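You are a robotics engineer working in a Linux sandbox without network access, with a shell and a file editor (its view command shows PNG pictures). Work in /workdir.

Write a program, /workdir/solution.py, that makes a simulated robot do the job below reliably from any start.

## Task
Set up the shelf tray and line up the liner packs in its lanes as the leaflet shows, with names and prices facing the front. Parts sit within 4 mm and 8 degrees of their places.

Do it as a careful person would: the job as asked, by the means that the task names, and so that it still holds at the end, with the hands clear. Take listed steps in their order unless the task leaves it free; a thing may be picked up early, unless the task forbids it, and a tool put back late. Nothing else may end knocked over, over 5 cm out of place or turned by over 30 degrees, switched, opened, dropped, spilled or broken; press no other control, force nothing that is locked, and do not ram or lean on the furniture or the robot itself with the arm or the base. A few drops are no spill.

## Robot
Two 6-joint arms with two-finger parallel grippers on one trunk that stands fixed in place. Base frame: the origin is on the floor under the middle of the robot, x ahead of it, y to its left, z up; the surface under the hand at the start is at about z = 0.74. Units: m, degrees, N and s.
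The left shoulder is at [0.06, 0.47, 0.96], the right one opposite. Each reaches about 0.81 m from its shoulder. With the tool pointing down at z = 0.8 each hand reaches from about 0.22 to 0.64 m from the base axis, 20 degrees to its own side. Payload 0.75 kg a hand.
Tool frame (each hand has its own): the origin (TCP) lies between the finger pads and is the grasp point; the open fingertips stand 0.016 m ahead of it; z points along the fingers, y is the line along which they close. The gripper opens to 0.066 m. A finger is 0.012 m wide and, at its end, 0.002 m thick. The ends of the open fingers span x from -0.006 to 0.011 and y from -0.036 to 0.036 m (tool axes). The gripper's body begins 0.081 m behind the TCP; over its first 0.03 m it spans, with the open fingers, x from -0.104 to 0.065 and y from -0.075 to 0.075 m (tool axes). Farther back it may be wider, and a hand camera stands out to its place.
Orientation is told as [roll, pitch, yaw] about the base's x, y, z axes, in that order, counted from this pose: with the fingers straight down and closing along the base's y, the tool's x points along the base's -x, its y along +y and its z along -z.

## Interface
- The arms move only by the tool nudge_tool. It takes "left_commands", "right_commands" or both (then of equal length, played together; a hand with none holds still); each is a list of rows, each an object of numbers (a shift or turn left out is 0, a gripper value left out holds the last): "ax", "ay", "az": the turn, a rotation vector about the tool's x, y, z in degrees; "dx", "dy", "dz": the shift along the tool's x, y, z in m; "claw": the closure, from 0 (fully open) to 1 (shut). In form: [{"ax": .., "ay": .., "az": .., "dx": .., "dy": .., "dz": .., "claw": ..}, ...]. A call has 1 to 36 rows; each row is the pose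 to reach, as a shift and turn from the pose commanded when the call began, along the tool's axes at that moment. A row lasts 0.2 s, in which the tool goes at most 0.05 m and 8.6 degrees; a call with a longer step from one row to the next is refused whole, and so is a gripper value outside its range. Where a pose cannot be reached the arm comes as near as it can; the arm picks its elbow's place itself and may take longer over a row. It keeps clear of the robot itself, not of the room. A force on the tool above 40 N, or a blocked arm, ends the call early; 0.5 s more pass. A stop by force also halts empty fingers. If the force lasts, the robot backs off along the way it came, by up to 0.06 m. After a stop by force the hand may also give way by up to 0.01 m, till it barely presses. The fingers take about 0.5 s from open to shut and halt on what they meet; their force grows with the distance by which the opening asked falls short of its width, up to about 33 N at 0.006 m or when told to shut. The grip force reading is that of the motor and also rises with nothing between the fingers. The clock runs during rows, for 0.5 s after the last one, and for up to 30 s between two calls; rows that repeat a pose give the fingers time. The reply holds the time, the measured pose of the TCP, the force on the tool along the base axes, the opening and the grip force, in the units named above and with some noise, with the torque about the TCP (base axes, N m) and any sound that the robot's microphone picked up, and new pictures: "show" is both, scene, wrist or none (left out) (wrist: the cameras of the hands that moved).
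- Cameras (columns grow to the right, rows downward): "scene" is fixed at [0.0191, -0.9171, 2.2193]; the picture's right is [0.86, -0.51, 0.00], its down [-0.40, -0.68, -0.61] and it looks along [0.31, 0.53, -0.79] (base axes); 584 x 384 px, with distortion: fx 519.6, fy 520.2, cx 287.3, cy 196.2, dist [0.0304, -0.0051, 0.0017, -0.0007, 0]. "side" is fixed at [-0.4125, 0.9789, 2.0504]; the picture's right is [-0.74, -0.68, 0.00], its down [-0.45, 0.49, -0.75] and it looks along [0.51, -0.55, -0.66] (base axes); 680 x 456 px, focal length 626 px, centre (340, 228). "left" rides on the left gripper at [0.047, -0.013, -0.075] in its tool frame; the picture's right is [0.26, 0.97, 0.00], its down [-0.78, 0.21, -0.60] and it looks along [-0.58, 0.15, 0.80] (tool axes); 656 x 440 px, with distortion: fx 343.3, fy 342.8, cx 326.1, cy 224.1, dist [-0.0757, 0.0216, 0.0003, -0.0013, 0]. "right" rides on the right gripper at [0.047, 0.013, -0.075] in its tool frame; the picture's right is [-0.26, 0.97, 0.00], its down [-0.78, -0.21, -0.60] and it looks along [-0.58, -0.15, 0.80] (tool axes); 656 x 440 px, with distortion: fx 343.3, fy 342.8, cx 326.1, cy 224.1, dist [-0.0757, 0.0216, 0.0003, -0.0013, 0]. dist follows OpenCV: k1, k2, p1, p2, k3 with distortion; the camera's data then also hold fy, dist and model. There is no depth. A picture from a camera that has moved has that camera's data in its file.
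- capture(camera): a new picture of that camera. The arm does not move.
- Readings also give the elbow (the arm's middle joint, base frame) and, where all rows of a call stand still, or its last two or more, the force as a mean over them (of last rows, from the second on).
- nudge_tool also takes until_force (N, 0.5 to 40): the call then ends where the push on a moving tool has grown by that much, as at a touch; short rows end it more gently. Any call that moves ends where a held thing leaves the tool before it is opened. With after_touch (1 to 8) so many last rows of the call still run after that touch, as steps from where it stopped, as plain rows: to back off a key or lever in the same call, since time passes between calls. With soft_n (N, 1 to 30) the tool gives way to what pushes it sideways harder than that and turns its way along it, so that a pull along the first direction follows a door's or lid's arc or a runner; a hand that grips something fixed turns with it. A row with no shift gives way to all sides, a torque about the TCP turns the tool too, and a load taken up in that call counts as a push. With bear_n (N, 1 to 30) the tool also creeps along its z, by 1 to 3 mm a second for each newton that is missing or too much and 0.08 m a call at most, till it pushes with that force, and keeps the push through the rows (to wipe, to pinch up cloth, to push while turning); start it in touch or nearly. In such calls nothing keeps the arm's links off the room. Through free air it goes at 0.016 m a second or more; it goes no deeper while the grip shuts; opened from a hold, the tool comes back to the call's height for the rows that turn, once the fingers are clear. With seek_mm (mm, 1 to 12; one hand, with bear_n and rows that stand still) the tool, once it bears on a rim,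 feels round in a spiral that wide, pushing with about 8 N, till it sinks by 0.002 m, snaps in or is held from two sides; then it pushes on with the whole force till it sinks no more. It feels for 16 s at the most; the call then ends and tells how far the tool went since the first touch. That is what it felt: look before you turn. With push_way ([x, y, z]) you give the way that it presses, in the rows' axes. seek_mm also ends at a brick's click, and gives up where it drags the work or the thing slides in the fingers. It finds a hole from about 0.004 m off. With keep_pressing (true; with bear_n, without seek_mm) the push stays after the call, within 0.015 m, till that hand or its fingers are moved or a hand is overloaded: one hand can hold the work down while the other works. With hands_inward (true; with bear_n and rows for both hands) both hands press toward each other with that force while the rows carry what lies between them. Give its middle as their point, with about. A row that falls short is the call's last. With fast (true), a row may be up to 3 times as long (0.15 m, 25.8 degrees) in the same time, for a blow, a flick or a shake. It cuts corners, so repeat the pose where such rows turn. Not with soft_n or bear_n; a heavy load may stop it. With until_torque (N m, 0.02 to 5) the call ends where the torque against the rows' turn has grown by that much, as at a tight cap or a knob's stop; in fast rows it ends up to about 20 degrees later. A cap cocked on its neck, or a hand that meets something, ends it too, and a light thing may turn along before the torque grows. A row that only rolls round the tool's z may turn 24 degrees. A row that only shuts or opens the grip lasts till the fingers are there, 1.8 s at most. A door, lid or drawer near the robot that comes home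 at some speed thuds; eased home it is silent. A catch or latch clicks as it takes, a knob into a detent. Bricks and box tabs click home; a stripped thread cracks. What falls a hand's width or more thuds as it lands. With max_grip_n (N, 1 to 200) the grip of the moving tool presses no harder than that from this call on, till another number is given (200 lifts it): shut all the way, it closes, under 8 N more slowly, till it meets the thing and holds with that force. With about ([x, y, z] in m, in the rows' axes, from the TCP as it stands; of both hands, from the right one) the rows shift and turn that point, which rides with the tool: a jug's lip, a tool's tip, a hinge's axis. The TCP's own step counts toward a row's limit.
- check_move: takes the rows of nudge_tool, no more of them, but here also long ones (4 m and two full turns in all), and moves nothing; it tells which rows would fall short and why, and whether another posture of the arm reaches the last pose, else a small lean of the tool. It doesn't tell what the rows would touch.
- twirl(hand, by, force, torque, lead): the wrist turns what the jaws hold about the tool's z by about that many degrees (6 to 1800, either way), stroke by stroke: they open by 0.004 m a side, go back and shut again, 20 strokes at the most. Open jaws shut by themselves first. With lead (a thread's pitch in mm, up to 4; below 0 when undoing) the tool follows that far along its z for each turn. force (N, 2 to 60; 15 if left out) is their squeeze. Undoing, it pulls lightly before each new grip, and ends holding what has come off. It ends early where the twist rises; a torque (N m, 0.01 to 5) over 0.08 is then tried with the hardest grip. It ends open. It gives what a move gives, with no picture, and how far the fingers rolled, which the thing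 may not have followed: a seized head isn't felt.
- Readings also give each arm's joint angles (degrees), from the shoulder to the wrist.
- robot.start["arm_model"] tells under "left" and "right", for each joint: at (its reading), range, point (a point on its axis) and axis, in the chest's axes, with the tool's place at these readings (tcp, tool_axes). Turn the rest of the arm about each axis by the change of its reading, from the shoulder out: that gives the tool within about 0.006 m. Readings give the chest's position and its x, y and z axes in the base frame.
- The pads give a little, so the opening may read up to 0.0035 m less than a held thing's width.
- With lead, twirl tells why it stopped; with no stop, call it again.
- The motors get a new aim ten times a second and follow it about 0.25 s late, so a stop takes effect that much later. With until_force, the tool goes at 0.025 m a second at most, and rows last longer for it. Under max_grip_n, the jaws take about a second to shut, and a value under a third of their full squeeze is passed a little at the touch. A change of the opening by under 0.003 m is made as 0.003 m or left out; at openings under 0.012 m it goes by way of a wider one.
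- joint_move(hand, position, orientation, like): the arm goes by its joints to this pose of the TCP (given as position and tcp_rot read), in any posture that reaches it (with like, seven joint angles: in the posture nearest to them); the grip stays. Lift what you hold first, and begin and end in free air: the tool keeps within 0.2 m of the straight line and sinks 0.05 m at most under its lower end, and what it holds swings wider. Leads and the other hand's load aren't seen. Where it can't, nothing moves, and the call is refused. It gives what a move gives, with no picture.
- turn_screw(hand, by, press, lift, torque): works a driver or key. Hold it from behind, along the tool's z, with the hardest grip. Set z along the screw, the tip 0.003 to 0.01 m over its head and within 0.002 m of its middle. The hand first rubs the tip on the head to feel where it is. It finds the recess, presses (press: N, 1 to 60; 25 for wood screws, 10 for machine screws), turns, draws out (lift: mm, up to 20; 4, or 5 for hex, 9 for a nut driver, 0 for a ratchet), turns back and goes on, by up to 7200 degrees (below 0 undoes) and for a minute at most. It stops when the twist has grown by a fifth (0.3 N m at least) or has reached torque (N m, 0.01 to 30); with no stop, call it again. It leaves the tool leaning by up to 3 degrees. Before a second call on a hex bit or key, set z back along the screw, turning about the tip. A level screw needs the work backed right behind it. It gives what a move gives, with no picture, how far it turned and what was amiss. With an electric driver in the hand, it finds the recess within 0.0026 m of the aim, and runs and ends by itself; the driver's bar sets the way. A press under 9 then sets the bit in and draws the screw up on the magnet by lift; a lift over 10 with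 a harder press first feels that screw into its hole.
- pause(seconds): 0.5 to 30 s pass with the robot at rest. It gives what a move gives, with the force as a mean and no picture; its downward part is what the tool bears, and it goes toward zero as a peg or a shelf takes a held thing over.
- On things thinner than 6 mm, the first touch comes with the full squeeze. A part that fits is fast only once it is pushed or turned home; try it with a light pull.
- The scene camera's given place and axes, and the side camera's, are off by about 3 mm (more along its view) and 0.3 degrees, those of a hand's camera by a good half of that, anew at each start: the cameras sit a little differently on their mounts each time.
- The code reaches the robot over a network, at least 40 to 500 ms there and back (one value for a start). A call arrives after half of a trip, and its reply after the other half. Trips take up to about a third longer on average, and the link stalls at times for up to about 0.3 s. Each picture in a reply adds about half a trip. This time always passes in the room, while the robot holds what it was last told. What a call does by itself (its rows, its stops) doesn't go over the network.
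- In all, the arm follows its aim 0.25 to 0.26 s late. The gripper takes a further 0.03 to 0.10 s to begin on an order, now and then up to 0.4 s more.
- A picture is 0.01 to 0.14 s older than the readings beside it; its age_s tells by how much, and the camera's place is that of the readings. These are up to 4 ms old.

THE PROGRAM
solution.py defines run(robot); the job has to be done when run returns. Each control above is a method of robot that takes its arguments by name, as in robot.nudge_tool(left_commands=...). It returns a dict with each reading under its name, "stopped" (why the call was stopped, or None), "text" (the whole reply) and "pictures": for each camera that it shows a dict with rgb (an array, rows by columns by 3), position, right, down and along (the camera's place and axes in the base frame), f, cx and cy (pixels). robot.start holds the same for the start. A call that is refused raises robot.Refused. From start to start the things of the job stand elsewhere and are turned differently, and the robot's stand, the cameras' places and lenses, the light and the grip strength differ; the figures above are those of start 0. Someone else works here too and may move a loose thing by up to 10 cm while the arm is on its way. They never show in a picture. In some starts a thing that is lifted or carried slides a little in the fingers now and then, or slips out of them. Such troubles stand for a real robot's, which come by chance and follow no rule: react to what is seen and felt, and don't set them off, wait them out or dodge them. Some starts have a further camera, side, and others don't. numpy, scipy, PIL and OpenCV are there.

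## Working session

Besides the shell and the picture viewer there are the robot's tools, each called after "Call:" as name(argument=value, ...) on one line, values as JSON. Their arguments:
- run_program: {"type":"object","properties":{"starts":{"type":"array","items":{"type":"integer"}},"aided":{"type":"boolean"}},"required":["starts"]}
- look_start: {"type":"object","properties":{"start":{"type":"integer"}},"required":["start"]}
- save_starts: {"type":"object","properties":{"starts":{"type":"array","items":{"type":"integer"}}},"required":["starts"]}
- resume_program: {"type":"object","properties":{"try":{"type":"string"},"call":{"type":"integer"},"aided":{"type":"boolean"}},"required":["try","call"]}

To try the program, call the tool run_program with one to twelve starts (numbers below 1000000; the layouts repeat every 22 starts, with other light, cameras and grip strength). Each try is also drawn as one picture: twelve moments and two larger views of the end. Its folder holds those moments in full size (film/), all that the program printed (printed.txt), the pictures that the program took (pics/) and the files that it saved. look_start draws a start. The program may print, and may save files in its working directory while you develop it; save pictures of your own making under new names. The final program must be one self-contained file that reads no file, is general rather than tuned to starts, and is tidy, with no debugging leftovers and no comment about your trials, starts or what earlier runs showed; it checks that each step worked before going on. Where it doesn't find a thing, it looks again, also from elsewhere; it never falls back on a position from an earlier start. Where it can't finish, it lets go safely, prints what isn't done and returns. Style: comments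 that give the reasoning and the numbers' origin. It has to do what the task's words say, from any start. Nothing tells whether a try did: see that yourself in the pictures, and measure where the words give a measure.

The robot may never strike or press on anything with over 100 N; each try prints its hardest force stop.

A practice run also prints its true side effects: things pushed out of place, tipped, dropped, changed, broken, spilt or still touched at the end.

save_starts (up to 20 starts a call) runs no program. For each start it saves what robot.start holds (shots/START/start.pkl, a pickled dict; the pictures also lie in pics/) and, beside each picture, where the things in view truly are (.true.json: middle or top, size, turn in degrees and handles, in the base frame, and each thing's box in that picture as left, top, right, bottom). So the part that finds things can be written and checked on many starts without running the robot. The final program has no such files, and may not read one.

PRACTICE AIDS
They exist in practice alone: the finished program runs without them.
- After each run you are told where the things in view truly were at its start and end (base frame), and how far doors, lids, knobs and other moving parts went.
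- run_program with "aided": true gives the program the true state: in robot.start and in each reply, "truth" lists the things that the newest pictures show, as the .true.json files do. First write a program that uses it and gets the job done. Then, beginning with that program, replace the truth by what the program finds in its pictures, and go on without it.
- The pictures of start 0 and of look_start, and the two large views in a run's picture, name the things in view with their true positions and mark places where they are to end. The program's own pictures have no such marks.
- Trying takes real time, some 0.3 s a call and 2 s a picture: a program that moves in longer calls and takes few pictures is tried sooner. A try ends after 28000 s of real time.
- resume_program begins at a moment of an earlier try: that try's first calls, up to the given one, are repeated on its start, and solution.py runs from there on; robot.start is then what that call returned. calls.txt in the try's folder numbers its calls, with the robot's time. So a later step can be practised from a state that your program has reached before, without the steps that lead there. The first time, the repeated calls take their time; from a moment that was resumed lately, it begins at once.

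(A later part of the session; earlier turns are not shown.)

```bash
cd /workdir && cat src/d_fit.py src/e_find.py
```

```text
# ---------------------------------------------------------------- fitting shapes to pictures

def camera_pose(picture):
    axes = np.array([picture["right"], picture["down"], picture["along"]], float).T
    return pose(Rotation.from_matrix(axes).as_matrix(), picture["position"])


class View:
    """A picture with its lens and the frame of its camera."""

    def __init__(self, picture, frame=None):
        self.frame = frame or Frame(camera_pose(picture))
        self.f = np.array([picture["f"], picture.get("fy", picture["f"])], float)
        self.centre = np.array([picture["cx"], picture["cy"]], float)
        self.dist = np.array(picture.get("dist", np.zeros(5)), float)
        self.rgb = cv2.GaussianBlur(np.asarray(picture["rgb"], np.float32), (0, 0), 0.7)
        self.free = np.ones(self.rgb.shape[:2], bool)

    def eye(self):
        return self.frame.world()[:3, 3]

    def pixels(self, local):
        depth = np.maximum(local[..., 2], 1e-3)
        x, y = local[..., 0] / depth, local[..., 1] / depth
        k1, k2, p1, p2, k3 = self.dist
        r2 = np.minimum(x * x + y * y, 2)       # the lens polynomial only holds inside the picture
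        radial = 1 + r2 * (k1 + r2 * (k2 + r2 * k3))
        u = x * radial + 2 * p1 * x * y + p2 * (r2 + 2 * x * x)
        v = y * radial + 2 * p2 * x * y + p1 * (r2 + 2 * y * y)
        return np.stack([u, v], -1) * self.f + self.centre

    def project(self, points):
        return self.pixels(apply(inv(self.frame.world()), points))

    def rays(self, uv):
        K = np.array([[self.f[0], 0, self.centre[0]], [0, self.f[1], self.centre[1]], [0, 0, 1]])
        xy = cv2.undistortPoints(np.asarray(uv, float).reshape(-1, 1, 2), K, self.dist).reshape(-1, 2)
        return np.c_[xy, np.ones(len(xy))] @ self.frame.world()[:3, :3].T

    def shows(self, uv, margin=3):
        h, w = self.free.shape
        u, v = uv[..., 0], uv[..., 1]
        inside = (u > margin) & (u < w - 1 - margin) & (v > margin) & (v < h - 1 - margin)
        return inside & self.free[np.clip(v, 0, h - 1).astype(int), np.clip(u, 0, w - 1).astype(int)]

    def sees(self, points, things):
        """Which of the points are in the picture and not behind one of the things."""
        return self.shows(self.project(points)) & (cast(things, self.eye(), points - self.eye())[0] > 0.99)

    def colours(self, things, pitch):
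        """The colour that the things give to every pitch-th pixel, or -1."""
        h, w = self.free.shape
        grid = np.stack(np.meshgrid(np.arange(pitch // 2, w, pitch), np.arange(pitch // 2, h, pitch)), -1)
        return cast(things, self.eye(), self.rays(grid))[1].reshape(grid.shape[:2])

    def hide(self, things, margin=6):
        """Leaves the pixels of these things out of all measurements."""
        hit = (self.colours(things, 4) >= 0).astype(np.uint8)
        hit = cv2.resize(hit, self.free.shape[::-1], interpolation=cv2.INTER_NEAREST)
        self.free &= cv2.dilate(hit, np.ones((2 * margin + 1,) * 2)) == 0


def sample(image, uv):
    uv = uv.astype(np.float32)
    return cv2.remap(image, uv[..., 0], uv[..., 1], cv2.INTER_LINEAR, borderMode=cv2.BORDER_REPLICATE)


def evolve(score, first, later, rounds):
    """A random search for the best of six standard normal numbers; score(candidates, round) rates many at once."""
    random = np.random.default_rng(0)
    candidates = random.normal(size=(first, 6))
    candidates[0] = 0
    for k in range(rounds):
        best = candidates[np.argsort(0.5 * (candidates ** 2).sum(1) - score(candidates, k))[:30]]
        # New candidates lie round the best ones, scattered as these differ among themselves.
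        a, b, c = (best[random.integers(n, size=later)] for n in (15, 30, 30))
        candidates = np.r_[best, a + 0.5 * (b - c) + random.normal(size=a.shape) * 0.1 * 0.78 ** k]
    return best[0]


class Outline:
    """Points on the visible outlines of some things, with the change of colour expected across them."""

    def __init__(self, view, things, scene):
        self.view, self.things = view, things
        found = [self.silhouette(i) for i in range(len(things))]
        self.thing, self.local, along, outward, own = (np.concatenate(column) for column in zip(*found))
        if not len(own):
            return
        points = self.points()
        uv = view.project(points)
        tangent = view.project(points + 1e-4 * along) - uv
        normal = unit(tangent[:, ::-1] * (1, -1) + 1e-12)
        normal *= np.sign(((view.project(points + 1e-4 * outward) - uv) * normal).sum(1))[:, None]
        depth = apply(inv(view.frame.world()), points)[:, 2]
        # One ray just inside the outline tells that it is visible, two outside what lies behind it.
        rays = view.rays(np.concatenate([uv + k * normal for k in (-0.3, 1.0, 2.5)]))
        distance, colour = (a.reshape(3, -1) for a in cast(scene, view.eye(), rays))
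        keep = ((colour[0] == own) & (np.abs(distance[0] - depth) < 0.01 + 0.03 * depth) & (colour[1] >= 0)
                & (colour[1] == colour[2]) & (distance[1] > depth - 0.006) & CONTRAST[own, colour[1]].any(1))
        self.thing, self.local, self.normal = self.thing[keep], self.local[keep], normal[keep]
        self.contrast = CONTRAST[own, colour[1]][keep]

    def silhouette(self, i, spacing=4):
        shape, T = self.things[i].shape, self.things[i].world()
        to_camera = inv(self.view.frame.world()) @ T
        sight = inv(to_camera)[:3, 3] - shape.a
        edges = np.nonzero(((sight * shape.n1).sum(1) > 0) != ((sight * shape.n2).sum(1) > 0))[0]
        run = shape.b - shape.a
        counts = (np.linalg.norm(run[edges], axis=1) / (0.7 * MM)).astype(int) + 1
        e, n = np.repeat(edges, counts), np.repeat(counts, counts)
        along = (np.arange(len(e)) - np.repeat(np.cumsum(counts) - counts, counts) + 0.5) / n
        local = shape.a[e] + along[:, None] * run[e]
        seen = apply(to_camera, local)
        uv = self.view.pixels(seen)
        length = np.linalg.norm(self.view.pixels(apply(to_camera, local + run[e] / n[:, None])) - uv, axis=1)
        length = np.minimum(length, spacing) * (self.view.shows(uv) & (seen[:, 2] > 0.02))
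        pick = np.nonzero(np.diff(np.cumsum(length) // spacing, prepend=0))[0]
        e = e[pick]
        return (np.full(len(e), i), local[pick], unit(run[e]) @ T[:3, :3].T,
                (shape.n1[e] + shape.n2[e]) @ T[:3, :3].T, shape.colour[shape.solid[e]])

    def points(self):
        T = np.array([thing.world() for thing in self.things])[self.thing]
        return np.einsum("nij,nj->ni", T[:, :3, :3], self.local) + T[:, :3, 3]

    def linearise(self, frame):
        """The points' pixels, and their change (n, 2, 6) with a small step of a frame."""
        points, T = self.points(), frame.world()
        uv = self.view.project(points)
        by_shift = np.stack([(self.view.project(points + 1e-6 * e) - uv) / 1e-6 for e in np.eye(3)], -1)
        by_turn = np.cross((points - T[:3, 3])[:, None], by_shift)
        sign = -1 if self.view.frame.within(frame) and not self.things[0].within(frame) else 1
        return uv, sign * np.concatenate([by_shift @ T[:3, :3], by_turn @ T[:3, :3]], -1)

    def measure(self, reach):
        """Finds the edge that goes with each point, up to reach pixels off, and how clear it is (0 to 1)."""
        uv = self.view.project(self.points())
        offsets = np.arange(-reach - 1, reach + 1.01, 0.5)
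        line = uv[:, None] + offsets[:, None] * self.normal[:, None]
        rgb, way = sample(self.view.rgb, line), unit(self.contrast)[:, None]
        # The ratio of colours picks the edge in any light; their difference places it without bias.
        ratio = (np.log((rgb[:, 4:] + 10) / (rgb[:, :-4] + 10)) * way).sum(2) * self.view.shows(line[:, 2:-2], 1)
        slope = ((rgb[:, 4:] - rgb[:, :-4]) / (rgb[:, -1:] + 10) * way).sum(2)
        offsets, rows = offsets[2:-2], np.arange(len(uv))
        j = (ratio * np.exp(-0.5 * (offsets / reach) ** 2)).argmax(1)
        for _ in range(2):
            j = np.clip(j, 1, len(offsets) - 2)
            j = j - 1 + np.argmax([slope[rows, j + k] for k in (-1, 0, 1)], 0)
        peak = (j > 0) & (j < len(offsets) - 1)
        j = np.clip(j, 1, len(offsets) - 2)
        a, b, c = (slope[rows, j + k] for k in (-1, 0, 1))
        offset = offsets[j] + 0.5 * np.clip(0.5 * (a - c) / np.minimum(a - 2 * b + c, -1e-8), -1, 1)
        self.edge = uv + offset[:, None] * self.normal
        strength = ratio[rows, j] / np.linalg.norm(self.contrast, axis=1)
        self.clarity = np.clip(4 * strength, 0, 1) * peak * (ratio[rows, j] > 0.05)

    def misfit(self):
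        return ((self.view.project(self.points()) - self.edge) * self.normal).sum(1)


class Fit:
    """Moves a frame, within its prior covariance, so that the things' outlines lie on the picture's edges.

    The frame is that of the things or of the camera. It is put back unless the fit is good: share is the part
    of the outline that lies on an edge, count the number of such points.
    """

    def __init__(self, view, things, scene, frame, prior, least=0.6):
        self.view, self.frame, self.start = view, frame, frame.T
        self.root, self.covariance = np.linalg.cholesky(prior), prior
        self.share = self.count = 0
        slack = 1.75 if COLOUR_NAMES.index("black") in things[0].shape.colour else 1     # glossy black edges wander
        for reach in (None, 5, 3.5, 2.5, 2):
            if reach in (None, 5, 2.5):
                self.outline = Outline(view, things, scene)
            if len(self.outline.thing) < 12:
                break
            self.refine(reach * slack) if reach else self.search()
        else:
            on_edge = (np.abs(self.outline.misfit()) < 1.2 * slack) & (self.outline.clarity > 0.3)
            self.share, self.count = on_edge.mean(), on_edge.sum()
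        self.moved = difference(self.start, frame.T)
        self.good = self.share >= least and self.count >= 20
        if not self.good:
            frame.T = self.start

    def search(self):
        """Scores random poses from the whole prior, on ever sharper pictures."""
        uv, J = self.outline.linearise(self.frame)
        k = np.unique(np.linspace(0, len(uv) - 1, 250).astype(int))
        uv, J, contrast, normal = uv[k], J[k] @ self.root, self.outline.contrast[k], self.outline.normal[k]
        way = contrast / (contrast ** 2).sum(1)[:, None]
        weights = np.c_[way * normal[:, :1], way * normal[:, 1:]].astype(np.float32)
        scatter = np.sqrt(6 * np.mean(J ** 2))
        logs, (h, w) = np.log(self.view.rgb + 10), self.view.free.shape

        def score(candidates, k):
            blur = max(min(scatter / 4, 6) * 0.78 ** k, 1.3)
            image = cv2.GaussianBlur(logs, (0, 0), blur)
            gradient = np.dstack([cv2.Sobel(image, -1, 1, 0), cv2.Sobel(image, -1, 0, 1)]) * self.view.free[..., None]
            gradient[[0, -1]] = gradient[:, [0, -1]] = 0
            u = np.clip(uv[:, 0] + candidates @ J[:, 0].T + 0.5, 0, w - 1).astype(int)
            v = np.clip(uv[:, 1] + candidates @ J[:, 1].T + 0.5, 0, h - 1).astype(int)
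            # Sobel's gain is 8; a blurred edge of the expected contrast has the slope 0.4 / blur.
            match = np.einsum("pnc,nc->pn", gradient[v, u], weights) * (blur / 3.2)
            return np.clip(match, -0.15, 0.6).sum(1)

        if scatter > 1.5:
            self.frame.T = self.start @ step(self.root @ evolve(score, 3000 if scatter > 10 else 800, 600, 8))

    def refine(self, reach):
        outline = self.outline
        outline.measure(reach)
        for _ in range(4):
            uv, J = outline.linearise(self.frame)
            J, r = np.einsum("ni,nik->nk", outline.normal, J) @ self.root, ((uv - outline.edge) * outline.normal).sum(1)
            # Neighbouring points err alike, so each counts as if it were half the reach off.
            w = outline.clarity / (1 + (r / (0.3 * reach)) ** 2) ** 2 / (0.5 * reach) ** 2
            left = np.linalg.inv(np.eye(6) + J.T @ (J * w[:, None]))
            slope = np.linalg.solve(self.root, difference(self.start, self.frame.T)) + J.T @ (w * r)
            self.frame.T = self.frame.T @ step(-self.root @ left @ slope)
        self.covariance = self.root @ left @ self.root.T


def fit_print(view, pack, scene, prior, least_seen=0.6):
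    """Moves a pack so that the print on its top matches the picture. Returns the correlation, or 0 if poor."""
    root, start, others = np.linalg.cholesky(prior), pack.world(), [t for t in scene if t is not pack]
    to_camera = inv(view.frame.world()) @ start
    pixels_per_mm = view.f[0] * MM / np.linalg.norm(apply(to_camera, pack.height * Z))

    def matcher(blur, pitch, at, channel, waves_only=False):
        points, rgb = (a.reshape(-1, 3) for a in pack_print(pack.kind, blur, pitch))
        seen = view.sees(apply(start @ step(root @ at), points), others)
        if seen.mean() < least_seen * (0.5 if waves_only else 1):
            return None
        points, expected = points[seen], channel(rgb[seen])
        image = channel(cv2.GaussianBlur(view.rgb, (0, 0), 0.8 * blur * pixels_per_mm))
        # Light falls unevenly on the dome: plain slopes are taken out of both picture and print.
        across = points[:, 1:2] == np.unique(points[:, 1]) if waves_only else np.c_[np.ones(len(points)), points[:, 1]]
        slopes = np.linalg.qr(np.c_[across, points[:, 0]])[0]
        # Behind the waves nothing is printed lighter than the film, so what is lighter there is a highlight.
        lettered = points[:, 1] > -9 * MM
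        film = lettered & (expected >= np.median(expected[lettered]))
        expected = unit(expected - slopes @ (slopes.T @ expected))

        def compare(candidates):
            x = candidates @ root.T
            moved = points @ Rotation.from_rotvec(x[:, 3:]).as_matrix().transpose(0, 2, 1) + x[:, None, :3]
            values = sample(image, view.pixels(apply(to_camera, moved))).astype(float)
            values[:, lettered] = np.minimum(values[:, lettered], np.median(values[:, film], 1, keepdims=True))
            return unit(values - values @ slopes @ slopes.T + 1e-9), expected
        return compare

    # Hue tells the print from other edges; green, which is sharper, then places it.
    by_hue = matcher(2.0, 3.0, np.zeros(6), lambda rgb: -tint(pack.kind, rgb))
    if not by_hue:
        return 0
    found = evolve(lambda candidates, _: 200 * np.dot(*by_hue(candidates)), 800, 200, 8)
    by_green = matcher(1.2, 1.5, found, lambda rgb: rgb[..., 1])
    if not by_green:
        return 0

    def residuals(candidates):
        values, expected = by_green(candidates)
        return np.c_[30 * (values - expected * (values @ expected)[:, None]), 0.25 * candidates]

    def slopes(z):
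        return (residuals(z + 0.03 * np.eye(6)) - residuals(z - 0.03 * np.eye(6))).T / 0.06

    # The loss discounts highlights on the film.
    found = least_squares(lambda z: residuals(z[None])[0], found, slopes, loss="soft_l1", f_scale=0.3, max_nfev=15).x
    # A straight coloured edge can match the stripes of the print, but not what varies along them.
    by_waves = matcher(1.2, 1.5, found, lambda rgb: -tint(pack.kind, rgb), waves_only=True)
    if not by_waves:
        return 0
    hue, green, waves = (np.dot(*compare(found[None]))[0] for compare in (by_hue, by_green, by_waves))
    match = (hue + green) / 2
    if match < 0.62 or waves < 0.35:
        return 0
    pack.put(start @ step(root @ found), pack.parent)
    return match


# ---------------------------------------------------------------- finding things without a guess

def ground(centre, half, pitch, z):
    """A level grid of points; columns run along x and rows along y."""
    x, y = np.meshgrid(*(c + np.arange(-h, h, pitch) for c, h in zip(centre, half)))
    return np.dstack([x, y, np.full(x.shape, z)])


def sweep(image, template, grid, yaws, least):
    """Places in a picture from above where a template matches, best first: (correlation, pose on the mat)."""
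    size, found = int(np.hypot(*image.shape)), []
    grain = np.random.default_rng(0).normal(0, 0.25 * template.std(), (size, size))    # faint patterns mustn't match
    for yaw in yaws:
        M = cv2.getRotationMatrix2D((image.shape[1] / 2, image.shape[0] / 2), float(yaw), 1)
        M[:, 2] += (size - np.array(image.shape[::-1])) / 2
        turned = cv2.warpAffine(image, M, (size, size), borderValue=float(np.median(image))) + grain
        match = cv2.matchTemplate(turned.astype(np.float32), template.astype(np.float32), cv2.TM_CCOEFF_NORMED)
        for v, u in zip(*np.nonzero((match > least) & (match == cv2.dilate(match, np.ones((9, 9)))))):
            column, row = cv2.invertAffineTransform(M) @ np.r_[(u, v) + (np.array(template.shape[::-1]) - 1) / 2, 1]
            x, y, _ = grid[0, 0] + column * (grid[0, 1] - grid[0, 0]) + row * (grid[1, 0] - grid[0, 0])
            found.append((match[v, u], flat(x, y, MAT_TOP, yaw)))
    return sorted(found, key=lambda f: -f[0])


def find_tray(view, tray, scene):
    """Looks for the empty tray and moves it there. It faces the robot, so 30 degrees either way will do."""
    pitch = 4 * MM
    model = ground((0, 0), (0.162, 0.118), pitch / 2, 0)
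    colour = tray.shape.cast(5 * Z, model.reshape(-1, 3) - 5 * Z)[1].reshape(model.shape[:2])
    template = LOG_COLOURS[np.where(colour < 0, COLOUR_NAMES.index("mat"), colour), 2]
    template = cv2.resize(cv2.GaussianBlur(template, (0, 0), 1.5), None, fx=0.5, fy=0.5, interpolation=cv2.INTER_AREA)
    grid = ground((0.55, 0), (0.4, 0.6), pitch, MAT_TOP + FLOOR * MM)
    image = np.log(sample(view.rgb[..., 2], view.project(grid)) + 10)
    for _, tray.T in sweep(image, template, grid, range(-30, 31, 3), 0.45)[:12]:
        if Fit(view, [tray], scene, tray, spread((6, 6, 0.1), (0.01, 0.01, 2))).good:
            return True
    return False


ON_MAT = spread((3, 3, 0.3), (0.1, 0.1, 4))


def find_packs(view, scene):
    """Packs whose top is seen steeply enough that it can't be taken for the front, which has the same print."""
    z = MAT_TOP + 60 * MM
    radius = min(view.eye()[2] - z, 0.25)
    grid = ground(view.eye(), (radius + 0.04,) * 2, 1.5 * MM, z)
    uv, candidates, packs = view.project(grid), [], []
    for kind in PRINTS:
        image = tint(kind, sample(view.rgb, uv)) * view.shows(uv)
        template = tint(kind, pack_print(kind, 1.3, 1.5)[1])
        for match, T in sweep(image, template, grid, np.arange(0, 360, 7.5), 0.6)[:30]:
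            candidates.append((match, Part(kind, T @ shift(y=1 * MM))))     # the print's middle is 1 mm ahead
    for _, pack in sorted(candidates, key=lambda c: -c[0]):
        top = apply(pack.T, box((-20, 0, 20), (-15, 0, 15), (60,)))
        known = np.mean(cast(packs, view.eye(), top - view.eye())[1] >= 0) > 0.6
        rosy = np.median(tint("rose pack", sample(view.rgb, view.project(top)[None]))) > 0.3
        if (not known and rosy == (pack.kind == "rose pack") and np.linalg.norm((pack.T[:3, 3] - view.eye())[:2]) < radius
                and fit_print(view, pack, scene, ON_MAT, least_seen=0.9)):
            packs.append(pack)
    return packs


def shows_price(view, ticket):
    """Whether a ticket's -y face is in view and has a price on it: dark between blank margins of the right hue."""
    T = ticket.world()
    price, margins = (sample(view.rgb, view.project(apply(T, box(x, (-1.5,), range(14, 21))))[None]).mean((0, 1))
                      for x in (range(-10, 11), (-23, -22, -21, 21, 22, 23)))
    return (unit(apply(inv(T), view.eye()))[1] < -0.15 and price[1] < 0.75 * margins[1]
            and (tint("rose pack", margins) > 0.3) == (ticket.kind == "rose ticket"))


def likeness(view, scene):
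    """For each colour of the plates, a picture that is high where pixels differ from the mat in that direction."""
    logs = np.log(view.rgb + 10)
    on_mat = view.colours(scene, 8) == COLOUR_NAMES.index("mat")
    red, green, blue = np.moveaxis(logs - np.median(logs[4::8, 4::8][on_mat | (on_mat.sum() < 20)], 0), 2, 0)
    coloured = 1.5 * np.maximum(np.hypot(red - green, blue - green) - 0.12, 0)
    # Wood is yellower than the mat by 0.3 and redder by 0.2, which mustn't count.
    return {"teal": np.maximum(green - red, 0), "yellow": np.maximum(green - blue, 0.3),
            "rose": np.maximum(red - green, 0.2), "black": np.maximum(-green - coloured, 0), "plain": green - coloured}


def face_is(view, plate, like):
    """Whether a plate's face has its colour all over. Seen edge on, a black one mirrors the mat and doesn't pass."""
    uv = view.project(apply(plate.world(), box(np.linspace(-0.45, 0.45, 10) * plate.length / MM, (0,),
                                               np.array([0.5, 0.7, 0.9]) * plate.height / MM)))
    return np.mean((sample(like, uv[None])[0] > 0.35) | ~view.shows(uv)) > 0.8


def find_plates(view, scene, kinds):
    """Upright plates and tickets: a thin strip of ground above which all is in their colour, from foot to top."""
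    plates, images = [], likeness(view, scene)
    grid = ground(view.eye(), (0.36, 0.36), 2 * MM, MAT_TOP)
    for kind in sorted(kinds, key=lambda kind: KINDS[kind][3] in ("black", "plain")):       # hues are surer than greys
        length, _, height, colour = KINDS[kind]
        image = cv2.dilate(images[colour].astype(np.float32), np.ones((3, 3)))
        heights = (height,) if colour == "plain" else (12, 0.7 * height, height)
        pixels = [view.project(grid + z * MM * Z) for z in heights]
        seen = np.all([view.shows(uv) for uv in pixels], 0)
        foot = np.min([sample(image, uv) for uv in pixels], 0)
        strips = cv2.morphologyEx(foot, cv2.MORPH_TOPHAT, np.ones((11, 11))) * seen
        for level in (0.45, 0.3, 0.15):
            count, pieces = cv2.connectedComponents((strips > level).astype(np.uint8))
            for k in np.nonzero(np.bincount(pieces.ravel(), minlength=count)[1:] > 0.4 * length)[0] + 1:
                plate = fit_strip(view, kind, grid[pieces == k][:, :2], scene + plates)
                if plate and (shows_price(view, plate) if kind.endswith("ticket") else face_is(view, plate, images[colour])):
                    plates.append(plate)
    return plates


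def fit_strip(view, kind, points, scene):
    """The plate that stands on a strip of ground, if its outline is there in the picture. Its -y faces the camera."""
    length = KINDS[kind][0]
    along = np.linalg.eigh(np.cov(points.T))[1][:, 1]
    offsets = (points - points.mean(0)) @ np.array([along, along[::-1] * (-1, 1)]).T
    seen, width = np.ptp(offsets, axis=0) / MM
    middle = points.mean(0) + along * (offsets[:, 0].min() + offsets[:, 0].max()) / 2
    along *= np.sign(along[::-1] * (-1, 1) @ (middle - view.eye()[:2]))
    plate = Part(kind, flat(*middle, MAT_TOP, np.arctan2(*along[::-1]) / DEG))
    known = scene[:1] + [thing for thing in scene if isinstance(thing, Part)]       # the tray comes first
    if not (0.65 * length < seen < length + 25 and width < 22) or clearance([plate], known) < 2 * MM:
        return None
    prior = spread((3 + abs(length - seen) / 2, 2 + width / 4, 0.2), (1, 0.1, 400 / seen))
    fit = Fit(view, [plate], scene + [plate], plate, prior, least=0.75)
    return plate if fit.good and fit.covariance[0, 0] < (2 * MM) ** 2 and clearance([plate], known) > 2 * MM else None
```

```bash
cd /workdir && cat dev/harness.py dev/off.py dev/pics.py dev/tl.py dev/plan1.py dev/ed.py; ls runs
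```

```text
# ================================================================ dev harness
import pickle, time, os, glob, traceback
np.set_printoptions(precision=1, suppress=True, linewidth=200)
def mmdeg(x): return np.r_[np.asarray(x)[:3]/MM,np.asarray(x)[3:]/DEG]
class EndOfLog(BaseException): pass
class Logged:
    """Wraps the robot: replays the first calls from a log, records the rest."""
    def __init__(s, robot, replay=None, n=0):
        s.robot=robot; s.log=[]; s.old=[]; s.Refused=robot.Refused if robot else type('Refused',(Exception,),{})
        if replay:
            d=pickle.load(open(f'/workdir/runs/{replay}/log.pkl','rb')); s.start=s.thaw(d[0][2]); s.old=d[1:n+1]; s.log=[d[0]]
        else:
            s.start=robot.start; s.log=[('start',{},s.freeze(robot.start))]
        s.last=s.start
    def freeze(s,r):
        return dict(r,text=r.get('text','')[-700:] if r.get('stopped') or 'sound' in r.get('text','') else '',pictures={k:dict(p,rgb=cv2.imencode('.png',np.asarray(p['rgb']))[1]) for k,p in r.get('pictures',{}).items()})
    def thaw(s,r): return dict(r,pictures={k:dict(p,rgb=cv2.imdecode(p['rgb'],1)) for k,p in r['pictures'].items()})
    def __getattr__(s,name):
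        def call(**kw):
            k=len(s.log)-1
            if k<len(s.old):
                n0,kw0,r=s.old[k]
                if n0!=name or set(kw0)!=set(kw) or any(len(kw0[a])!=len(kw[a]) for a in kw if a.endswith('commands')): print('REPLAY DIVERGES at',k+1,n0,name); raise EndOfLog
                s.log.append(s.old[k]); r=s.thaw(r); s.last=dict(s.last,**r); return r
            if s.robot is None: raise EndOfLog
            r=getattr(s.robot,name)(**kw); s.log.append((name,kw,s.freeze(r))); s.last=dict(s.last,**r)
            if r.get('stopped'): print(f'  !! call {k+1} stopped:',r['stopped'])
            for line in r['text'].split('\n'):
                if 'sound' in line or 'short' in line or 'reach' in line: print(f'  !! call {k+1}:',line[:200])
            return r
        return call
DEV=dict(robot=None,quiet=0,draw=None)
def main(r): real_run(r)
real_run=globals().get('run')
def ncall(): return len(DEV['robot'].log)-1
def say(*a):
    if ncall()>=DEV['quiet']: print(f'[{ncall()}]',*a,flush=True)
def brief(a):
    if isinstance(a,Arm): return a.name[0].upper()
    if isinstance(a,(Part,Place)): return a.kind+str(np.r_[a.world()[:3,3]/MM,yaw_of(a.world())].round().astype(int).tolist()).replace(' ','')
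    return None
def spy(cls,name,after=None,before=None):
    f=getattr(cls,name)
    def g(self,*a,**k):
        if before: before(self,*a,**k)
        r=f(self,*a,**k)
        if after: after(r,self,*a,**k)
        return r
    setattr(cls,name,g)
def truth_of(part):
    c=apply(part.world(),part.height/2*Z); T=[t for t in DEV['robot'].last.get('truth',[]) if part.kind.split()[-1] in t['name']]
    if not T: return ''
    t=min(T,key=lambda t:np.linalg.norm(t['centre']-c)); return f"true-est {(t['centre']-c)/MM} yaw {t['yaw']} tilt {t['tilt']}"
def fit_done(r,self,view,things,scene,frame,prior,least=.6):
    what=things[0].kind if isinstance(things[0],Part) else 'tray' if len(things)==1 else 'fingers'
    say(f'    fit {what} {"ok" if self.good else "BAD"} {self.share:.2f} n={self.count} moved',mmdeg(self.moved),'sd',mmdeg(np.sqrt(np.diag(self.covariance)))) if DEV.get('fits') or (not self.good and DEV.get('bad')) else None
    if DEV['draw'] and ncall()>=DEV['quiet']: DEV['draw'](view,self,what)
spy(Fit,'__init__',fit_done)
spy(Job,'locate_tray',lambda r,s: say('tray at',s.tray.T[:2,3]/MM,yaw_of(s.tray.T)))
spy(Job,'calibrate',lambda r,s,a: say('calibrated',a.name,a.errors[:6],a.errors[6:9]/MM,'mount',mmdeg(difference(camera_mount(a.side),a.mount))))
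spy(Job,'survey',lambda r,s,*a,**k: say('survey ->',len(s.parts),'missing',s.missing()))
spy(Job,'drag_tray',lambda r,s,goal,*a,**k: say('tray off goal by',mmdeg(difference(goal,s.tray.T))))
spy(Job,'measure',lambda r,s,v,arm,p,prior: say('   measure',arm.name[0],r,brief(p),'held' if p.parent in[a.tool for a in s.arms] else '',truth_of(p)) if DEV.get('more') or not r else None)
def grip_text(G): return f'tip {apply(G,TIP)/MM} tilt {np.degrees(np.arctan2(G[0,2],-G[2,2])):.0f} lean {np.degrees(np.arcsin(G[2,1])):.0f} cam {G[2,0]:.1f}'
spy(Job,'grasp',before=lambda s,arm,p,G: say('grasp',brief(arm),brief(p),grip_text(G)),after=lambda r,s,arm,p,G: say('  picked',r,'gap',round(arm.gap/MM,1)) if DEV.get('more') or not r else None)
spy(Job,'put',before=lambda s,arm,p,g: say(' put at',(inv(s.tray.T)@g)[:3,3]/MM,grip_text(inv(p.T))))
spy(Job,'release',lambda r,s,arm,p,T: say('  released',brief(p),truth_of(p) if p in s.parts else 'LOST'))
def fill_done(r,s,pl):
    if ncall()>DEV.get('fill0',0): say('DONE',pl.kind,mmdeg(pl.offset(pl.part)),truth_rel(pl),'t',DEV['robot'].last['time'])
spy(Job,'fill',fill_done,lambda s,pl: DEV.update(fill0=ncall()))
spy(Arm,'line',lambda r,s,T,*a,**k: say('      line',s.name[0],'z %.0f'%((apply(T,TIP)[2]-MAT_TOP)/MM),'miss',s.miss(T,TIP)/MM,rotvec(s.tool.T[:3,:3]@T[:3,:3].T)/DEG,'F',DEV['robot'].last[s.name+'_force']) if DEV.get('lines') else None)
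def dev_run(robot,main,replay=None,n=0,**opts):
    DEV.update(opts); DEV['robot']=r=Logged(robot,replay,n); DEV['quiet']=opts.get('quiet',n); t0=time.process_time()
    try: main(r)
    except EndOfLog: print('end of log')
    except Exception: traceback.print_exc(file=__import__('sys').stdout)
    finally:
        print('calls',ncall(),'time',r.last['time'],'cpu',round(time.process_time()-t0))
        if robot: pickle.dump(r.log,open('log.pkl','wb'))
def save_cal(job): pickle.dump([(a.errors,a.doubt,a.mount) for a in job.arms]+[job.home],open('cal.pkl','wb'))
def save_fit(view,fit,what):
    im=(255*(np.clip(view.rgb[...,::-1],0,255)/255.)**0.7).astype('uint8').copy(); o=fit.outline
    T=fit.frame.T; fit.frame.T=fit.start@step(fit.moved)
    if len(o.thing):
        m=o.misfit() if hasattr(o,'edge') and len(o.edge)==len(o.thing) else None
        for i,p in enumerate(view.project(o.points())):
            c=(0,255,255) if m is None else ((0,255,0) if abs(m[i])<1.2 and o.clarity[i]>0.3 else (0,0,255))
            cv2.circle(im,tuple(np.round(p*16).astype(int)),14,c,-1,cv2.LINE_AA,4)
    fit.frame.T=T; cv2.putText(im,f'{what} {fit.share:.2f} {fit.count}',(5,40),0,.7,(0,255,255),2)
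    DEV['nfit']=DEV.get('nfit',0)+1; os.makedirs('fits',exist_ok=True); cv2.imwrite(f'fits/{ncall():04d}_{DEV["nfit"]:03d}_{what.replace(" ","")}.jpg',im)
ARM_STATE='errors doubt mount bias drag claw command command_known q gap'.split()
def checkpoint(job):
    if any(a.held for a in job.arms): return
    d=dict(arms=[{k:getattr(a,k) for k in ARM_STATE} for a in job.arms],tray=job.tray.T,mat=job.mat.world(),home=job.home,
           parts=[(p.kind,p.world(),p.parent is job.tray,p.shape is SHAPES[p.kind,True]) for p in job.parts],
           places=[job.parts.index(p.part) if p.part else None for p in job.places])
    os.makedirs('states',exist_ok=True); pickle.dump(d,open(f'states/{ncall()}.pkl','wb'))
def restore(r,run,n):
    """The job as it stood after call n of a try."""
    job=Job(r); d=pickle.load(open(f'/workdir/runs/{run}/states/{n}.pkl','rb'))
    r.log=pickle.load(open(f'/workdir/runs/{run}/log.pkl','rb'))[:n+1]
    for a,s in zip(job.arms,d['arms']): a.__dict__.update(s); a.tool.T=a.pose_at(a.q)
    job.tray.T,job.home=d['tray'],d['home']; job.mat.put(d['mat'])
    for kind,T,inside,standing in d['parts']:
        p=Part(kind,T,standing); p.put(T,job.tray if inside else None); job.parts.append(p)
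    for p,k in zip(job.places,d['places']): p.part=None if k is None else job.parts[k]
    return job
spy(Job,'prepare',lambda r,s: save_cal(s))
def inspected(r,s,places):
    for pl in places:
        if pl.part: say('INSPECT',pl.kind,pl.filled(),mmdeg(pl.offset(pl.part)),truth_rel(pl))
spy(Job,'inspect',inspected)
spy(Job,'free_hands',before=lambda s: say('FREE HANDS after',repr(__import__('sys').exc_info()[1])))
spy(Job,'forget',before=lambda s,p: say('FORGET',brief(p),'held' if p in[a.held for a in s.arms] else ''))
def truth_rel(pl):
    # the true offset of the nearest thing of that kind from the place, in the tray's frame, from the newest pictures
    seen={};tray=None
    for n,kw,r in DEV['robot'].log[::-1]:
        if not r.get('pictures') or not r.get('truth'): continue
        tray=tray or next((t for t in r['truth'] if 'tray' in t['name']),None)
        if not tray: continue
        T=flat(*tray['centre'][:2],MAT_TOP,tray['yaw']+90)@pl.T; c=apply(T,KINDS[pl.kind][2]*MM/2*Z)
        for t in r['truth']:
            if pl.kind.split()[-1] in t['name'] and np.linalg.norm(t['centre']-c)<.02: return f"TRUE {(T[:3,:3].T@(t['centre']-c))/MM} yaw {t['yaw']} tilt {t['tilt']}"
    return ''
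for _n in ('fill','pull_tray','push_tray','prepare','inspect'): spy(Job,_n,lambda r,s,*a: checkpoint(s))
# offline helper: exec src + harness
exec(open('/workdir/dev/vz.py').read())
exec(open('/workdir/dev/harness.py').read())
def load(run): return pickle.load(open(f'/workdir/runs/{run}/log.pkl','rb'))
def thaw(r): return Logged.thaw(None,r)
def calibrated(run):
    """A job after locate_tray and calibration, replayed."""
    r=Logged(None,run,10**6); DEV['robot']=r; DEV['quiet']=10**6
    job=Job(r); c=pickle.load(open('/workdir/dev/cal009.pkl' if run=='009_start0' else f'/workdir/runs/{run}/cal.pkl','rb'))
    job.tray.T=job.home=c[2]; job.mat.put(job.tray.T@shift(2*MM))
    for a,x in zip(job.arms,c): a.errors,a.doubt,a.mount=x
    return job,r
def views(job,log,a,b):
    for k in range(a,min(b,len(log))):
        n,kw,r=log[k]
        for arm in job.arms:
            if arm.name+'_position' in r: arm.read(r)
        if n=='capture' and kw['camera'] in('left','right'):
            arm=job.arms[kw['camera']=='right']; p=thaw(r)['pictures'][arm.name]
            arm.read_pose(shift(*-arm.camera_shift)@camera_pose(p)@inv(camera_mount(arm.side)))
            yield k,arm,arm.view(p)
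def true_plates(job):
    T=job.home
    L=[('divider',38,-160,0),('divider',38,-210,0),('divider',38,-260,0),('back plate',38,-313.5,0),('fence',38,-370,0),('rose ticket',-132,-200,-90),('plain ticket',-132,-310,-90)]
    return [Part(k,T@flat(x*MM,y*MM,0,a)) for k,x,y,a in L]
def commands(log):
    """(k, side, command rows in joints, q before, q after, reply)"""
    at={};q={}
    def rd(r,h,s): return solve(s,pose(Rotation.from_euler("xyz", r[h + "_tcp_rot"], degrees=True).as_matrix() @ DOWN,r[h+'_position']))
    for k,(n,kw,r) in enumerate(log):
        for h,s in (('left',1),('right',-1)):
            if h+'_position' not in r: continue
            new=rd(r,h,s)
            if n=='joint_move' and kw['hand']==h:
                at[h]=pose(Rotation.from_euler("xyz", kw['orientation'], degrees=True).as_matrix() @ DOWN,kw['position'])
            if n=='nudge_tool' and h+'_commands' in kw:
                Ts=[at[h]@step(np.array([row.get(c,0) for c in ("dx", "dy", "dz", "ax", "ay", "az")])*(1,1,1,DEG,DEG,DEG)) for row in kw[h+'_commands']]
                yield k,s,np.array([solve(s,at[h])]+[solve(s,T) for T in Ts]),q[h],new,r
                at[h]=Ts[-1] if not r['stopped'] else chain(s,new)[2]
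            q[h]=new
def jac(s,q):
    T=chain(s,q)[2];J=[]
    for e in np.eye(6):
        U=chain(s,q+1e-4*e)[2];J.append(np.r_[U[:3,3]-T[:3,3],rotvec(U[:3,:3]@T[:3,:3].T)]/(1e-4*DEG))
    return np.array(J).T
def plot(x,y,c=None,title='',W=400,H=300):
    im=np.full((H,W,3),255,'uint8');x=np.asarray(x,float);y=np.asarray(y,float)
    if not len(x): return im
    lo=np.array([x.min(),y.min()]);hi=np.array([x.max(),y.max()])+1e-9
    P=lambda a,b:(int(30+(a-lo[0])/(hi[0]-lo[0])*(W-40)),int(H-20-(b-lo[1])/(hi[1]-lo[1])*(H-45)))
    cv2.line(im,P(lo[0],0),P(hi[0],0),(200,200,200));cv2.line(im,P(0,lo[1]),P(0,hi[1]),(200,200,200))
    pal=[(255,0,0),(0,0,255),(0,160,0),(0,160,255),(200,0,200),(0,0,0)]
    for i in range(len(x)): cv2.circle(im,P(x[i],y[i]),2,pal[int(c[i])%6 if c is not None else 0],-1)
    cv2.putText(im,f'x {lo[0]:.2f}..{hi[0]:.2f}  y {lo[1]:.2f}..{hi[1]:.2f}',(30,H-4),0,.45,(0,0,0));cv2.putText(im,title,(60,14),0,.5,(0,0,0))
    return im
def torques(s,q,r):
    h='left' if s>0 else 'right'; J=jac(s,q); T=chain(s,q)[2]
    Jw=J[:3]+np.cross(J[3:].T,-HAND*T[:3,2]).T
    return np.r_[(Jw.T@r[h+'_force'])[:3],(J[3:].T@r[h+'_torque'])[3:]]
# pics.py RUN cols scale calls... -> v/a.png
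import sys,pickle,cv2,numpy as np
sys.path.insert(0,'/workdir'); from mont import mont
log=pickle.load(open(f'/workdir/runs/{sys.argv[1]}/log.pkl','rb')); ims=[];L=[]
for k in map(int,sys.argv[4:]):
    for n,p in log[k][2]['pictures'].items():
        im=cv2.imdecode(p['rgb'],1)[...,::-1]; ims.append((255*(im/255.)**0.75).astype('uint8')); L.append(f'{k} {n}')
mont(ims,'/workdir/v/a.png',int(sys.argv[2]),float(sys.argv[3]),L)
# tl.py RUN a b : truth timeline of things that move, relative to the tray
import sys,pickle,numpy as np
np.set_printoptions(precision=1,suppress=True,linewidth=200)
log=pickle.load(open(f'/workdir/runs/{sys.argv[1]}/log.pkl','rb')); a,b=int(sys.argv[2]),int(sys.argv[3]); pat=sys.argv[4] if len(sys.argv)>4 else ''
tray=None
for k,(n,kw,r) in enumerate(log):
    T=r.get('truth') or []
    if not r.get('pictures'): continue
    for t in T:
        if 'tray' in t['name']: tray=t
    if not a<=k<=b: continue
    out=[]
    for t in sorted(T,key=lambda t:(t['name'],-t['centre'][0])):
        if pat in t['name'] and 'tray' not in t['name'] and ('pack' in t['name'] or pat):
            d=(np.array(t['centre'])-tray['centre'])*1000
            if abs(d[1])<110: out.append(f"{t['name'][:1]}({d[0]:.0f},{d[1]:.0f},{d[2]:.0f};{t['yaw']:.0f},{t['tilt']})")
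    print(k,kw.get('camera'),'tray',np.array(tray['centre'][:2])*1000,tray['yaw'],' '.join(out))
exec(open('/workdir/dev/fake.py').read().split("if __name__")[0])
r=DEV['robot']=Logged(Fake());job=Job(r)
for a in job.arms: a.jump(job.rest(a))
for y0 in(.05,0,-.05):
    world(job,y0,np.random.default_rng(1).uniform(-180,180,8) if y0==0 else None);job.tray.T=job.home@shift(-PULL);print('y0',y0)
    for pl in job.places: pl.part=None
    for pl in job.places:
        if pl.kind=='fence': job.tray.T=job.home
        t0=time.time();out=[]
        for hop in range(4):
            taken=[p.part for p in job.places]
            ch=[pl.part] if pl.part else [p for p in job.parts if p.kind==pl.kind and p not in taken]
            (c,arm,G,dest),p=min(((job.plan(p,pl),p) for p in ch),key=lambda o:o[0][0])
            if c==np.inf: out.append('NONE '+brief(p));break
            q3=min(arm.joints(shift(z=z)@T@G)[2] for T in(p.world(),dest) for z in(0,LIFT))
            out.append(f'{brief(p) if not hop else ""} {c:.1f} {brief(arm)} {grip_text(G)[:-8]} q3 {q3:.0f} |');pl.part=p;p.put(dest,job.tray)
            if pl.filled(25):
                p.put(min(pl.poses(),key=lambda T:abs(difference(T,p.world())[5])),job.tray);break
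        print(round(time.time()-t0,1),*out)
def sub(f,a,b,n=1):
    f='/workdir/'+f; s=open(f).read(); assert s.count(a)==n or (n==0 and a in s),(f,a,s.count(a)); open(f,'w').write(s.replace(a,b))
def between(f,a,b,new):
    """replaces from the start of a up to (not including) b; b=None: to the end"""
    f='/workdir/'+f; s=open(f).read(); assert s.count(a)==1,(f,a,s.count(a)); i=s.index(a); j=len(s) if b is None else s.index(b,i+len(a))
    open(f,'w').write(s[:i]+new+s[j:])
002_start0
003_start0
004_start0
004_start3
005_start0
006_start0
006_start5
007_start0
007_start5
008_start0
009_start0
010_start0
011_start0
012_start0
013_start0
014_start0
015_start0
016_start0
017_start0
018_start0
019_start0
020_start1
020_start11
020_start2
020_start3
021_start2
```

View /workdir/start0/pics/000_side.png

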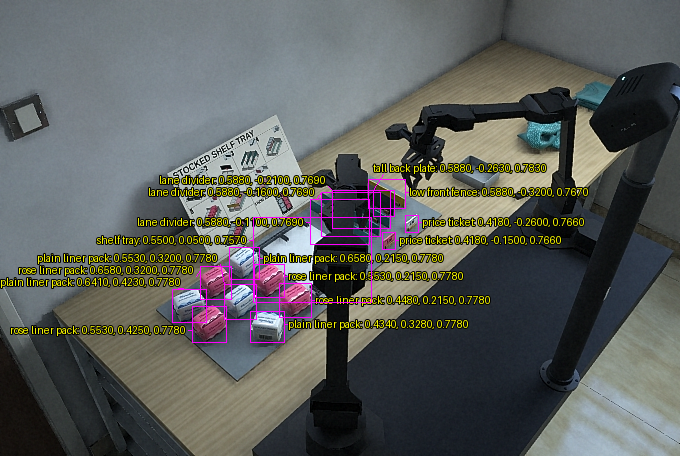

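```bash
cd /workdir && cat runs/021_start2/printed.txt | head -80; cat dev/fake.py
```

```text
['stopped', 'text', 'left hand would fall short', 'truth', 'pictures'] left hand would fall short: row 20, 21, 22, 23, 24, 25, 26, 27, 28, 29, 30, 31, 32, 33, 34, 35, 36 (row 20: the arm would meet the robot's body; short by 0.009 m and 0.0 degrees; no clear posture reaches the last pose from here)
0.05 0 0 0.76 tcp x 228 rear corners [[160.0, 841.0], [160.0, 841.0], [163.0, 841.0]] row 20, 21, 22, 23, 24, 25, 26, 27, 28, 29, 30, 31, 32, 33, 
0.05 0 0 0.84 tcp x 180 rear corners [[112.0, 921.0], [112.0, 921.0], [115.0, 921.0]] row 26, 27, 28, 29, 30, 31, 32, 33, 34, 35, 36 (row 26: the 
0.05 0 0 0.9 none every row is in reach
0.05 0 0 0.96 none every row is in reach
0.05 180 0 0.76 none left hand would fall short: row 1, 2, 3, 4, 5, 6, 7, 8, 9, 10, 11, 12, 13, 14, 15, 16, 17, 18, 19, 20, 21, 22, 23, 24, 25, 26, 27, 28, 29, 30, 31, 32,
0.05 180 0 0.84 none left hand would fall short: row 1, 2, 3, 4, 5, 6, 7, 8, 9, 10, 11, 12, 13, 14, 15, 16, 17, 18, 19, 20, 21, 22, 23, 24, 25, 26, 27, 28, 29, 30, 31, 32,
0.05 180 0 0.9 none left hand would fall short: row 1, 2, 3, 4, 5, 6, 7, 8, 9, 10, 11, 12, 13, 14, 15, 16, 17, 18, 19, 20, 21, 22, 23, 24, 25, 26, 27, 28, 29, 30, 31, 32,
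0.05 180 0 0.96 none left hand would fall short: row 1, 2, 3, 4, 5, 6, 7, 8, 9, 10, 11, 12, 13, 14, 15, 16, 17, 18, 19, 20, 21, 22, 23, 24, 25, 26, 27, 28, 29, 30, 31, 32,
0.05 0 -20 0.76 tcp x 260 rear corners [[125.0, 956.0], [156.0, 855.0], [161.0, 857.0]] row 16, 17, 18, 19, 20, 21, 22, 23, 24, 25, 26, 27, 28, 29, 
0.05 0 -20 0.84 tcp x 180 rear corners [[45.0, 1036.0], [76.0, 935.0], [81.0, 937.0]] row 26, 27, 28, 29, 30, 31, 32, 33, 34, 35, 36 (row 26: the 
0.05 0 -20 0.9 none every row is in reach
0.05 0 -20 0.96 none every row is in reach
0.05 180 -20 0.76 none left hand would fall short: row 1, 2, 3, 4, 5, 6, 7, 8, 9, 10, 11, 12, 13, 14, 15, 16, 17, 18, 19, 20, 21, 22, 23, 24, 25, 26, 27, 28, 29, 30, 31, 32,
0.05 180 -20 0.84 none left hand would fall short: row 1, 2, 3, 4, 5, 6, 7, 8, 9, 10, 11, 12, 13, 14, 15, 16, 17, 18, 19, 20, 21, 22, 23, 24, 25, 26, 27, 28, 29, 30, 31, 32,
0.05 180 -20 0.9 none left hand would fall short: row 1, 2, 3, 4, 5, 6, 7, 8, 9, 10, 11, 12, 13, 14, 15, 16, 17, 18, 19, 20, 21, 22, 23, 24, 25, 26, 27, 28, 29, 30, 31, 32,
0.05 180 -20 0.96 none left hand would fall short: row 1, 2, 3, 4, 5, 6, 7, 8, 9, 10, 11, 12, 13, 14, 15, 16, 17, 18, 19, 20, 21, 22, 23, 24, 25, 26, 27, 28, 29, 30, 31, 32,
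0.05 0 -36 0.76 tcp x 276 rear corners [[92.0, 911.0], [150.0, 823.0], [154.0, 826.0]] row 14, 15, 16, 17, 18, 19, 20, 21, 22, 23, 24, 25, 26, 27, 
0.05 0 -36 0.84 tcp x 180 rear corners [[-4.0, 991.0], [54.0, 903.0], [58.0, 906.0]] row 26, 27, 28, 29, 30, 31, 32, 33, 34, 35, 36 (row 26: the 
0.05 0 -36 0.9 none every row is in reach
0.05 0 -36 0.96 none every row is in reach
0.05 180 -36 0.76 none left hand would fall short: row 1, 2, 3, 4, 5, 6, 7, 8, 9, 10, 11, 12, 13, 14, 15, 16, 17, 18, 19, 20, 21, 22, 23, 24, 25, 26, 27, 28, 29, 30, 31, 32,
0.05 180 -36 0.84 none left hand would fall short: row 1, 2, 3, 4, 5, 6, 7, 8, 9, 10, 11, 12, 13, 14, 15, 16, 17, 18, 19, 20, 21, 22, 23, 24, 25, 26, 27, 28, 29, 30, 31, 32,
0.05 180 -36 0.9 none left hand would fall short: row 1, 2, 3, 4, 5, 6, 7, 8, 9, 10, 11, 12, 13, 14, 15, 16, 17, 18, 19, 20, 21, 22, 23, 24, 25, 26, 27, 28, 29, 30, 31, 32,
0.05 180 -36 0.96 none left hand would fall short: row 1, 2, 3, 4, 5, 6, 7, 8, 9, 10, 11, 12, 13, 14, 15, 16, 17, 18, 19, 20, 21, 22, 23, 24, 25, 26, 27, 28, 29, 30, 31, 32,
0.05 90 0 0.76 tcp x 244 rear corners [[169.0, 841.0], [169.0, 885.0], [199.0, 885.0]] row 18, 19, 20, 21, 22, 23, 24, 25, 26, 27, 28, 29, 30, 31, 
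0.05 90 0 0.84 tcp x 212 rear corners [[137.0, 921.0], [137.0, 965.0], [167.0, 965.0]] row 22, 23, 24, 25, 26, 27, 28, 29, 30, 31, 32, 33, 34, 35, 
0.05 90 0 0.9 none every row is in reach
0.05 90 0 0.96 none every row is in reach
0.25 0 0 0.76 tcp x 228 rear corners [[160.0, 841.0], [160.0, 841.0], [163.0, 841.0]] row 20, 21, 22, 23, 24, 25, 26, 27, 28, 29, 30, 31, 32, 33, 
0.25 0 0 0.84 tcp x 180 rear corners [[112.0, 921.0], [112.0, 921.0], [115.0, 921.0]] row 26, 27, 28, 29, 30, 31, 32, 33, 34, 35, 36 (row 26: the 
0.25 0 0 0.9 none every row is in reach
0.25 0 0 0.96 none every row is in reach
0.25 180 0 0.76 none left hand would fall short: row 1, 2, 3, 4, 5, 6, 7, 8, 9, 10, 11, 12, 13, 14, 15, 16, 17, 18, 19, 20, 21, 22, 23, 24, 25, 26, 27, 28, 29, 30, 31, 32,
0.25 180 0 0.84 none left hand would fall short: row 1, 2, 3, 4, 5, 6, 7, 8, 9, 10, 11, 12, 13, 14, 15, 16, 17, 18, 19, 20, 21, 22, 23, 24, 25, 26, 27, 28, 29, 30, 31, 32,
0.25 180 0 0.9 none left hand would fall short: row 1, 2, 3, 4, 5, 6, 7, 8, 9, 10, 11, 12, 13, 14, 15, 16, 17, 18, 19, 20, 21, 22, 23, 24, 25, 26, 27, 28, 29, 30, 31, 32,
0.25 180 0 0.96 none left hand would fall short: row 1, 2, 3, 4, 5, 6, 7, 8, 9, 10, 11, 12, 13, 14, 15, 16, 17, 18, 19, 20, 21, 22, 23, 24, 25, 26, 27, 28, 29, 30, 31, 32,
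"""A kinematic stand-in for smoke tests: no pictures worth anything."""
import pickle,sys,time
exec(open('/workdir/solution.py').read())
class Fake:
    Refused=type('Refused',(Exception,),{})
    def __init__(s):
        s.start=pickle.load(open('/workdir/shots/0/start.pkl','rb'));s.r=dict(s.start)
        s.T={h:pose(Rotation.from_euler('xyz',s.r[h+'_tcp_rot'],degrees=True).as_matrix()@DOWN,s.r[h+'_position']) for h in('left','right')}
    def out(s,cam=None):
        for h,T in s.T.items(): s.r[h+'_position']=T[:3,3].tolist();s.r[h+'_tcp_rot']=Rotation.from_matrix(T[:3,:3]@DOWN).as_euler('xyz',degrees=True).tolist()
        return dict(s.r,stopped=None,text='',pictures={cam:s.start['pictures'][cam]} if cam else {})
    def joint_move(s,hand,position,orientation,like): s.T[hand]=pose(Rotation.from_euler('xyz',orientation,degrees=True).as_matrix()@DOWN,position);return s.out()
    def capture(s,camera): return s.out(camera)
    def nudge_tool(s,**k):
        for h in s.T:
            if h+'_commands' in k:
                r=k[h+'_commands'][-1];s.T[h]=s.T[h]@step(np.array([r[a] for a in('dx','dy','dz','ax','ay','az')])*(1,1,1,DEG,DEG,DEG));s.r[h+'_finger_gap']=.066*(1-r['claw'])
        return s.out()
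def world(job,y0,yaws=None):
    job.tray.T=job.home=shift(.55,y0,MAT_TOP);job.mat.put(shift(.552,y0,MAT_TOP))
    job.parts=[Part(k,flat(.588,y0-y,MAT_TOP)) for k,y in(('divider',.16),('divider',.21),('divider',.26),('back plate',.3135),('fence',.37))]
    job.parts+=[Part(k+' ticket',flat(.418,y0-y,MAT_TOP,-90)) for k,y in(('rose',.2),('plain',.31))]
    pos=[(x,y) for x in(.448,.553,.658) for y in(.165,.27,.375)][:8]
    job.parts+=[Part(('rose','plain')[i%2]+' pack',flat(x,y0+y,MAT_TOP,-90 if yaws is None else yaws[i])) for i,(x,y) in enumerate(pos)]
if __name__=='__main__':
    r=DEV['robot']=Logged(Fake());job=Job(r)
    for a in job.arms: a.jump(job.rest(a))
    import kin
    q=np.array([20,30,70,25,50,-40.]);print(chain(-1,q)[2][:3,3]/MM,kin.fk('right',q)[0]/MM,solve(-1,chain(-1,q)[2]))
    exec(open('/workdir/dev/arm0.py').read().split('class Arm')[0].replace('def play','def kin_play'),kin.__dict__);print(np.array(play(-1,q))*10,np.array(kin.kin_play('right',q))*10)
    print((SIGHTS@AIM)[[0,1,12,60]]*10)
    for y0 in(.05,0,-.05):
        world(job,y0,np.random.default_rng(1).uniform(-180,180,8) if y0==0 else None);job.tray.T=job.home@shift(-PULL);print('y0',y0)
        for pl in job.places: pl.part=None
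        for pl in job.places:
            if pl.kind=='fence': job.tray.T=job.home
            t0=time.time();out=[]
            for hop in range(4):
                taken=[p.part for p in job.places]
                ch=[pl.part] if pl.part else [p for p in job.parts if p.kind==pl.kind and p not in taken]
                (c,arm,G,dest),p=min(((job.plan(p,pl),p) for p in ch),key=lambda o:o[0][0])
                if c==np.inf: out.append('NONE '+brief(p));break
                out.append(f'{brief(p) if not hop else ""} {c:.1f} {brief(arm)} {grip_text(G)[:-8]}');pl.part=p;p.put(dest,job.tray)
                if pl.holds(p):break
            print(round(time.time()-t0,1),*out)
```

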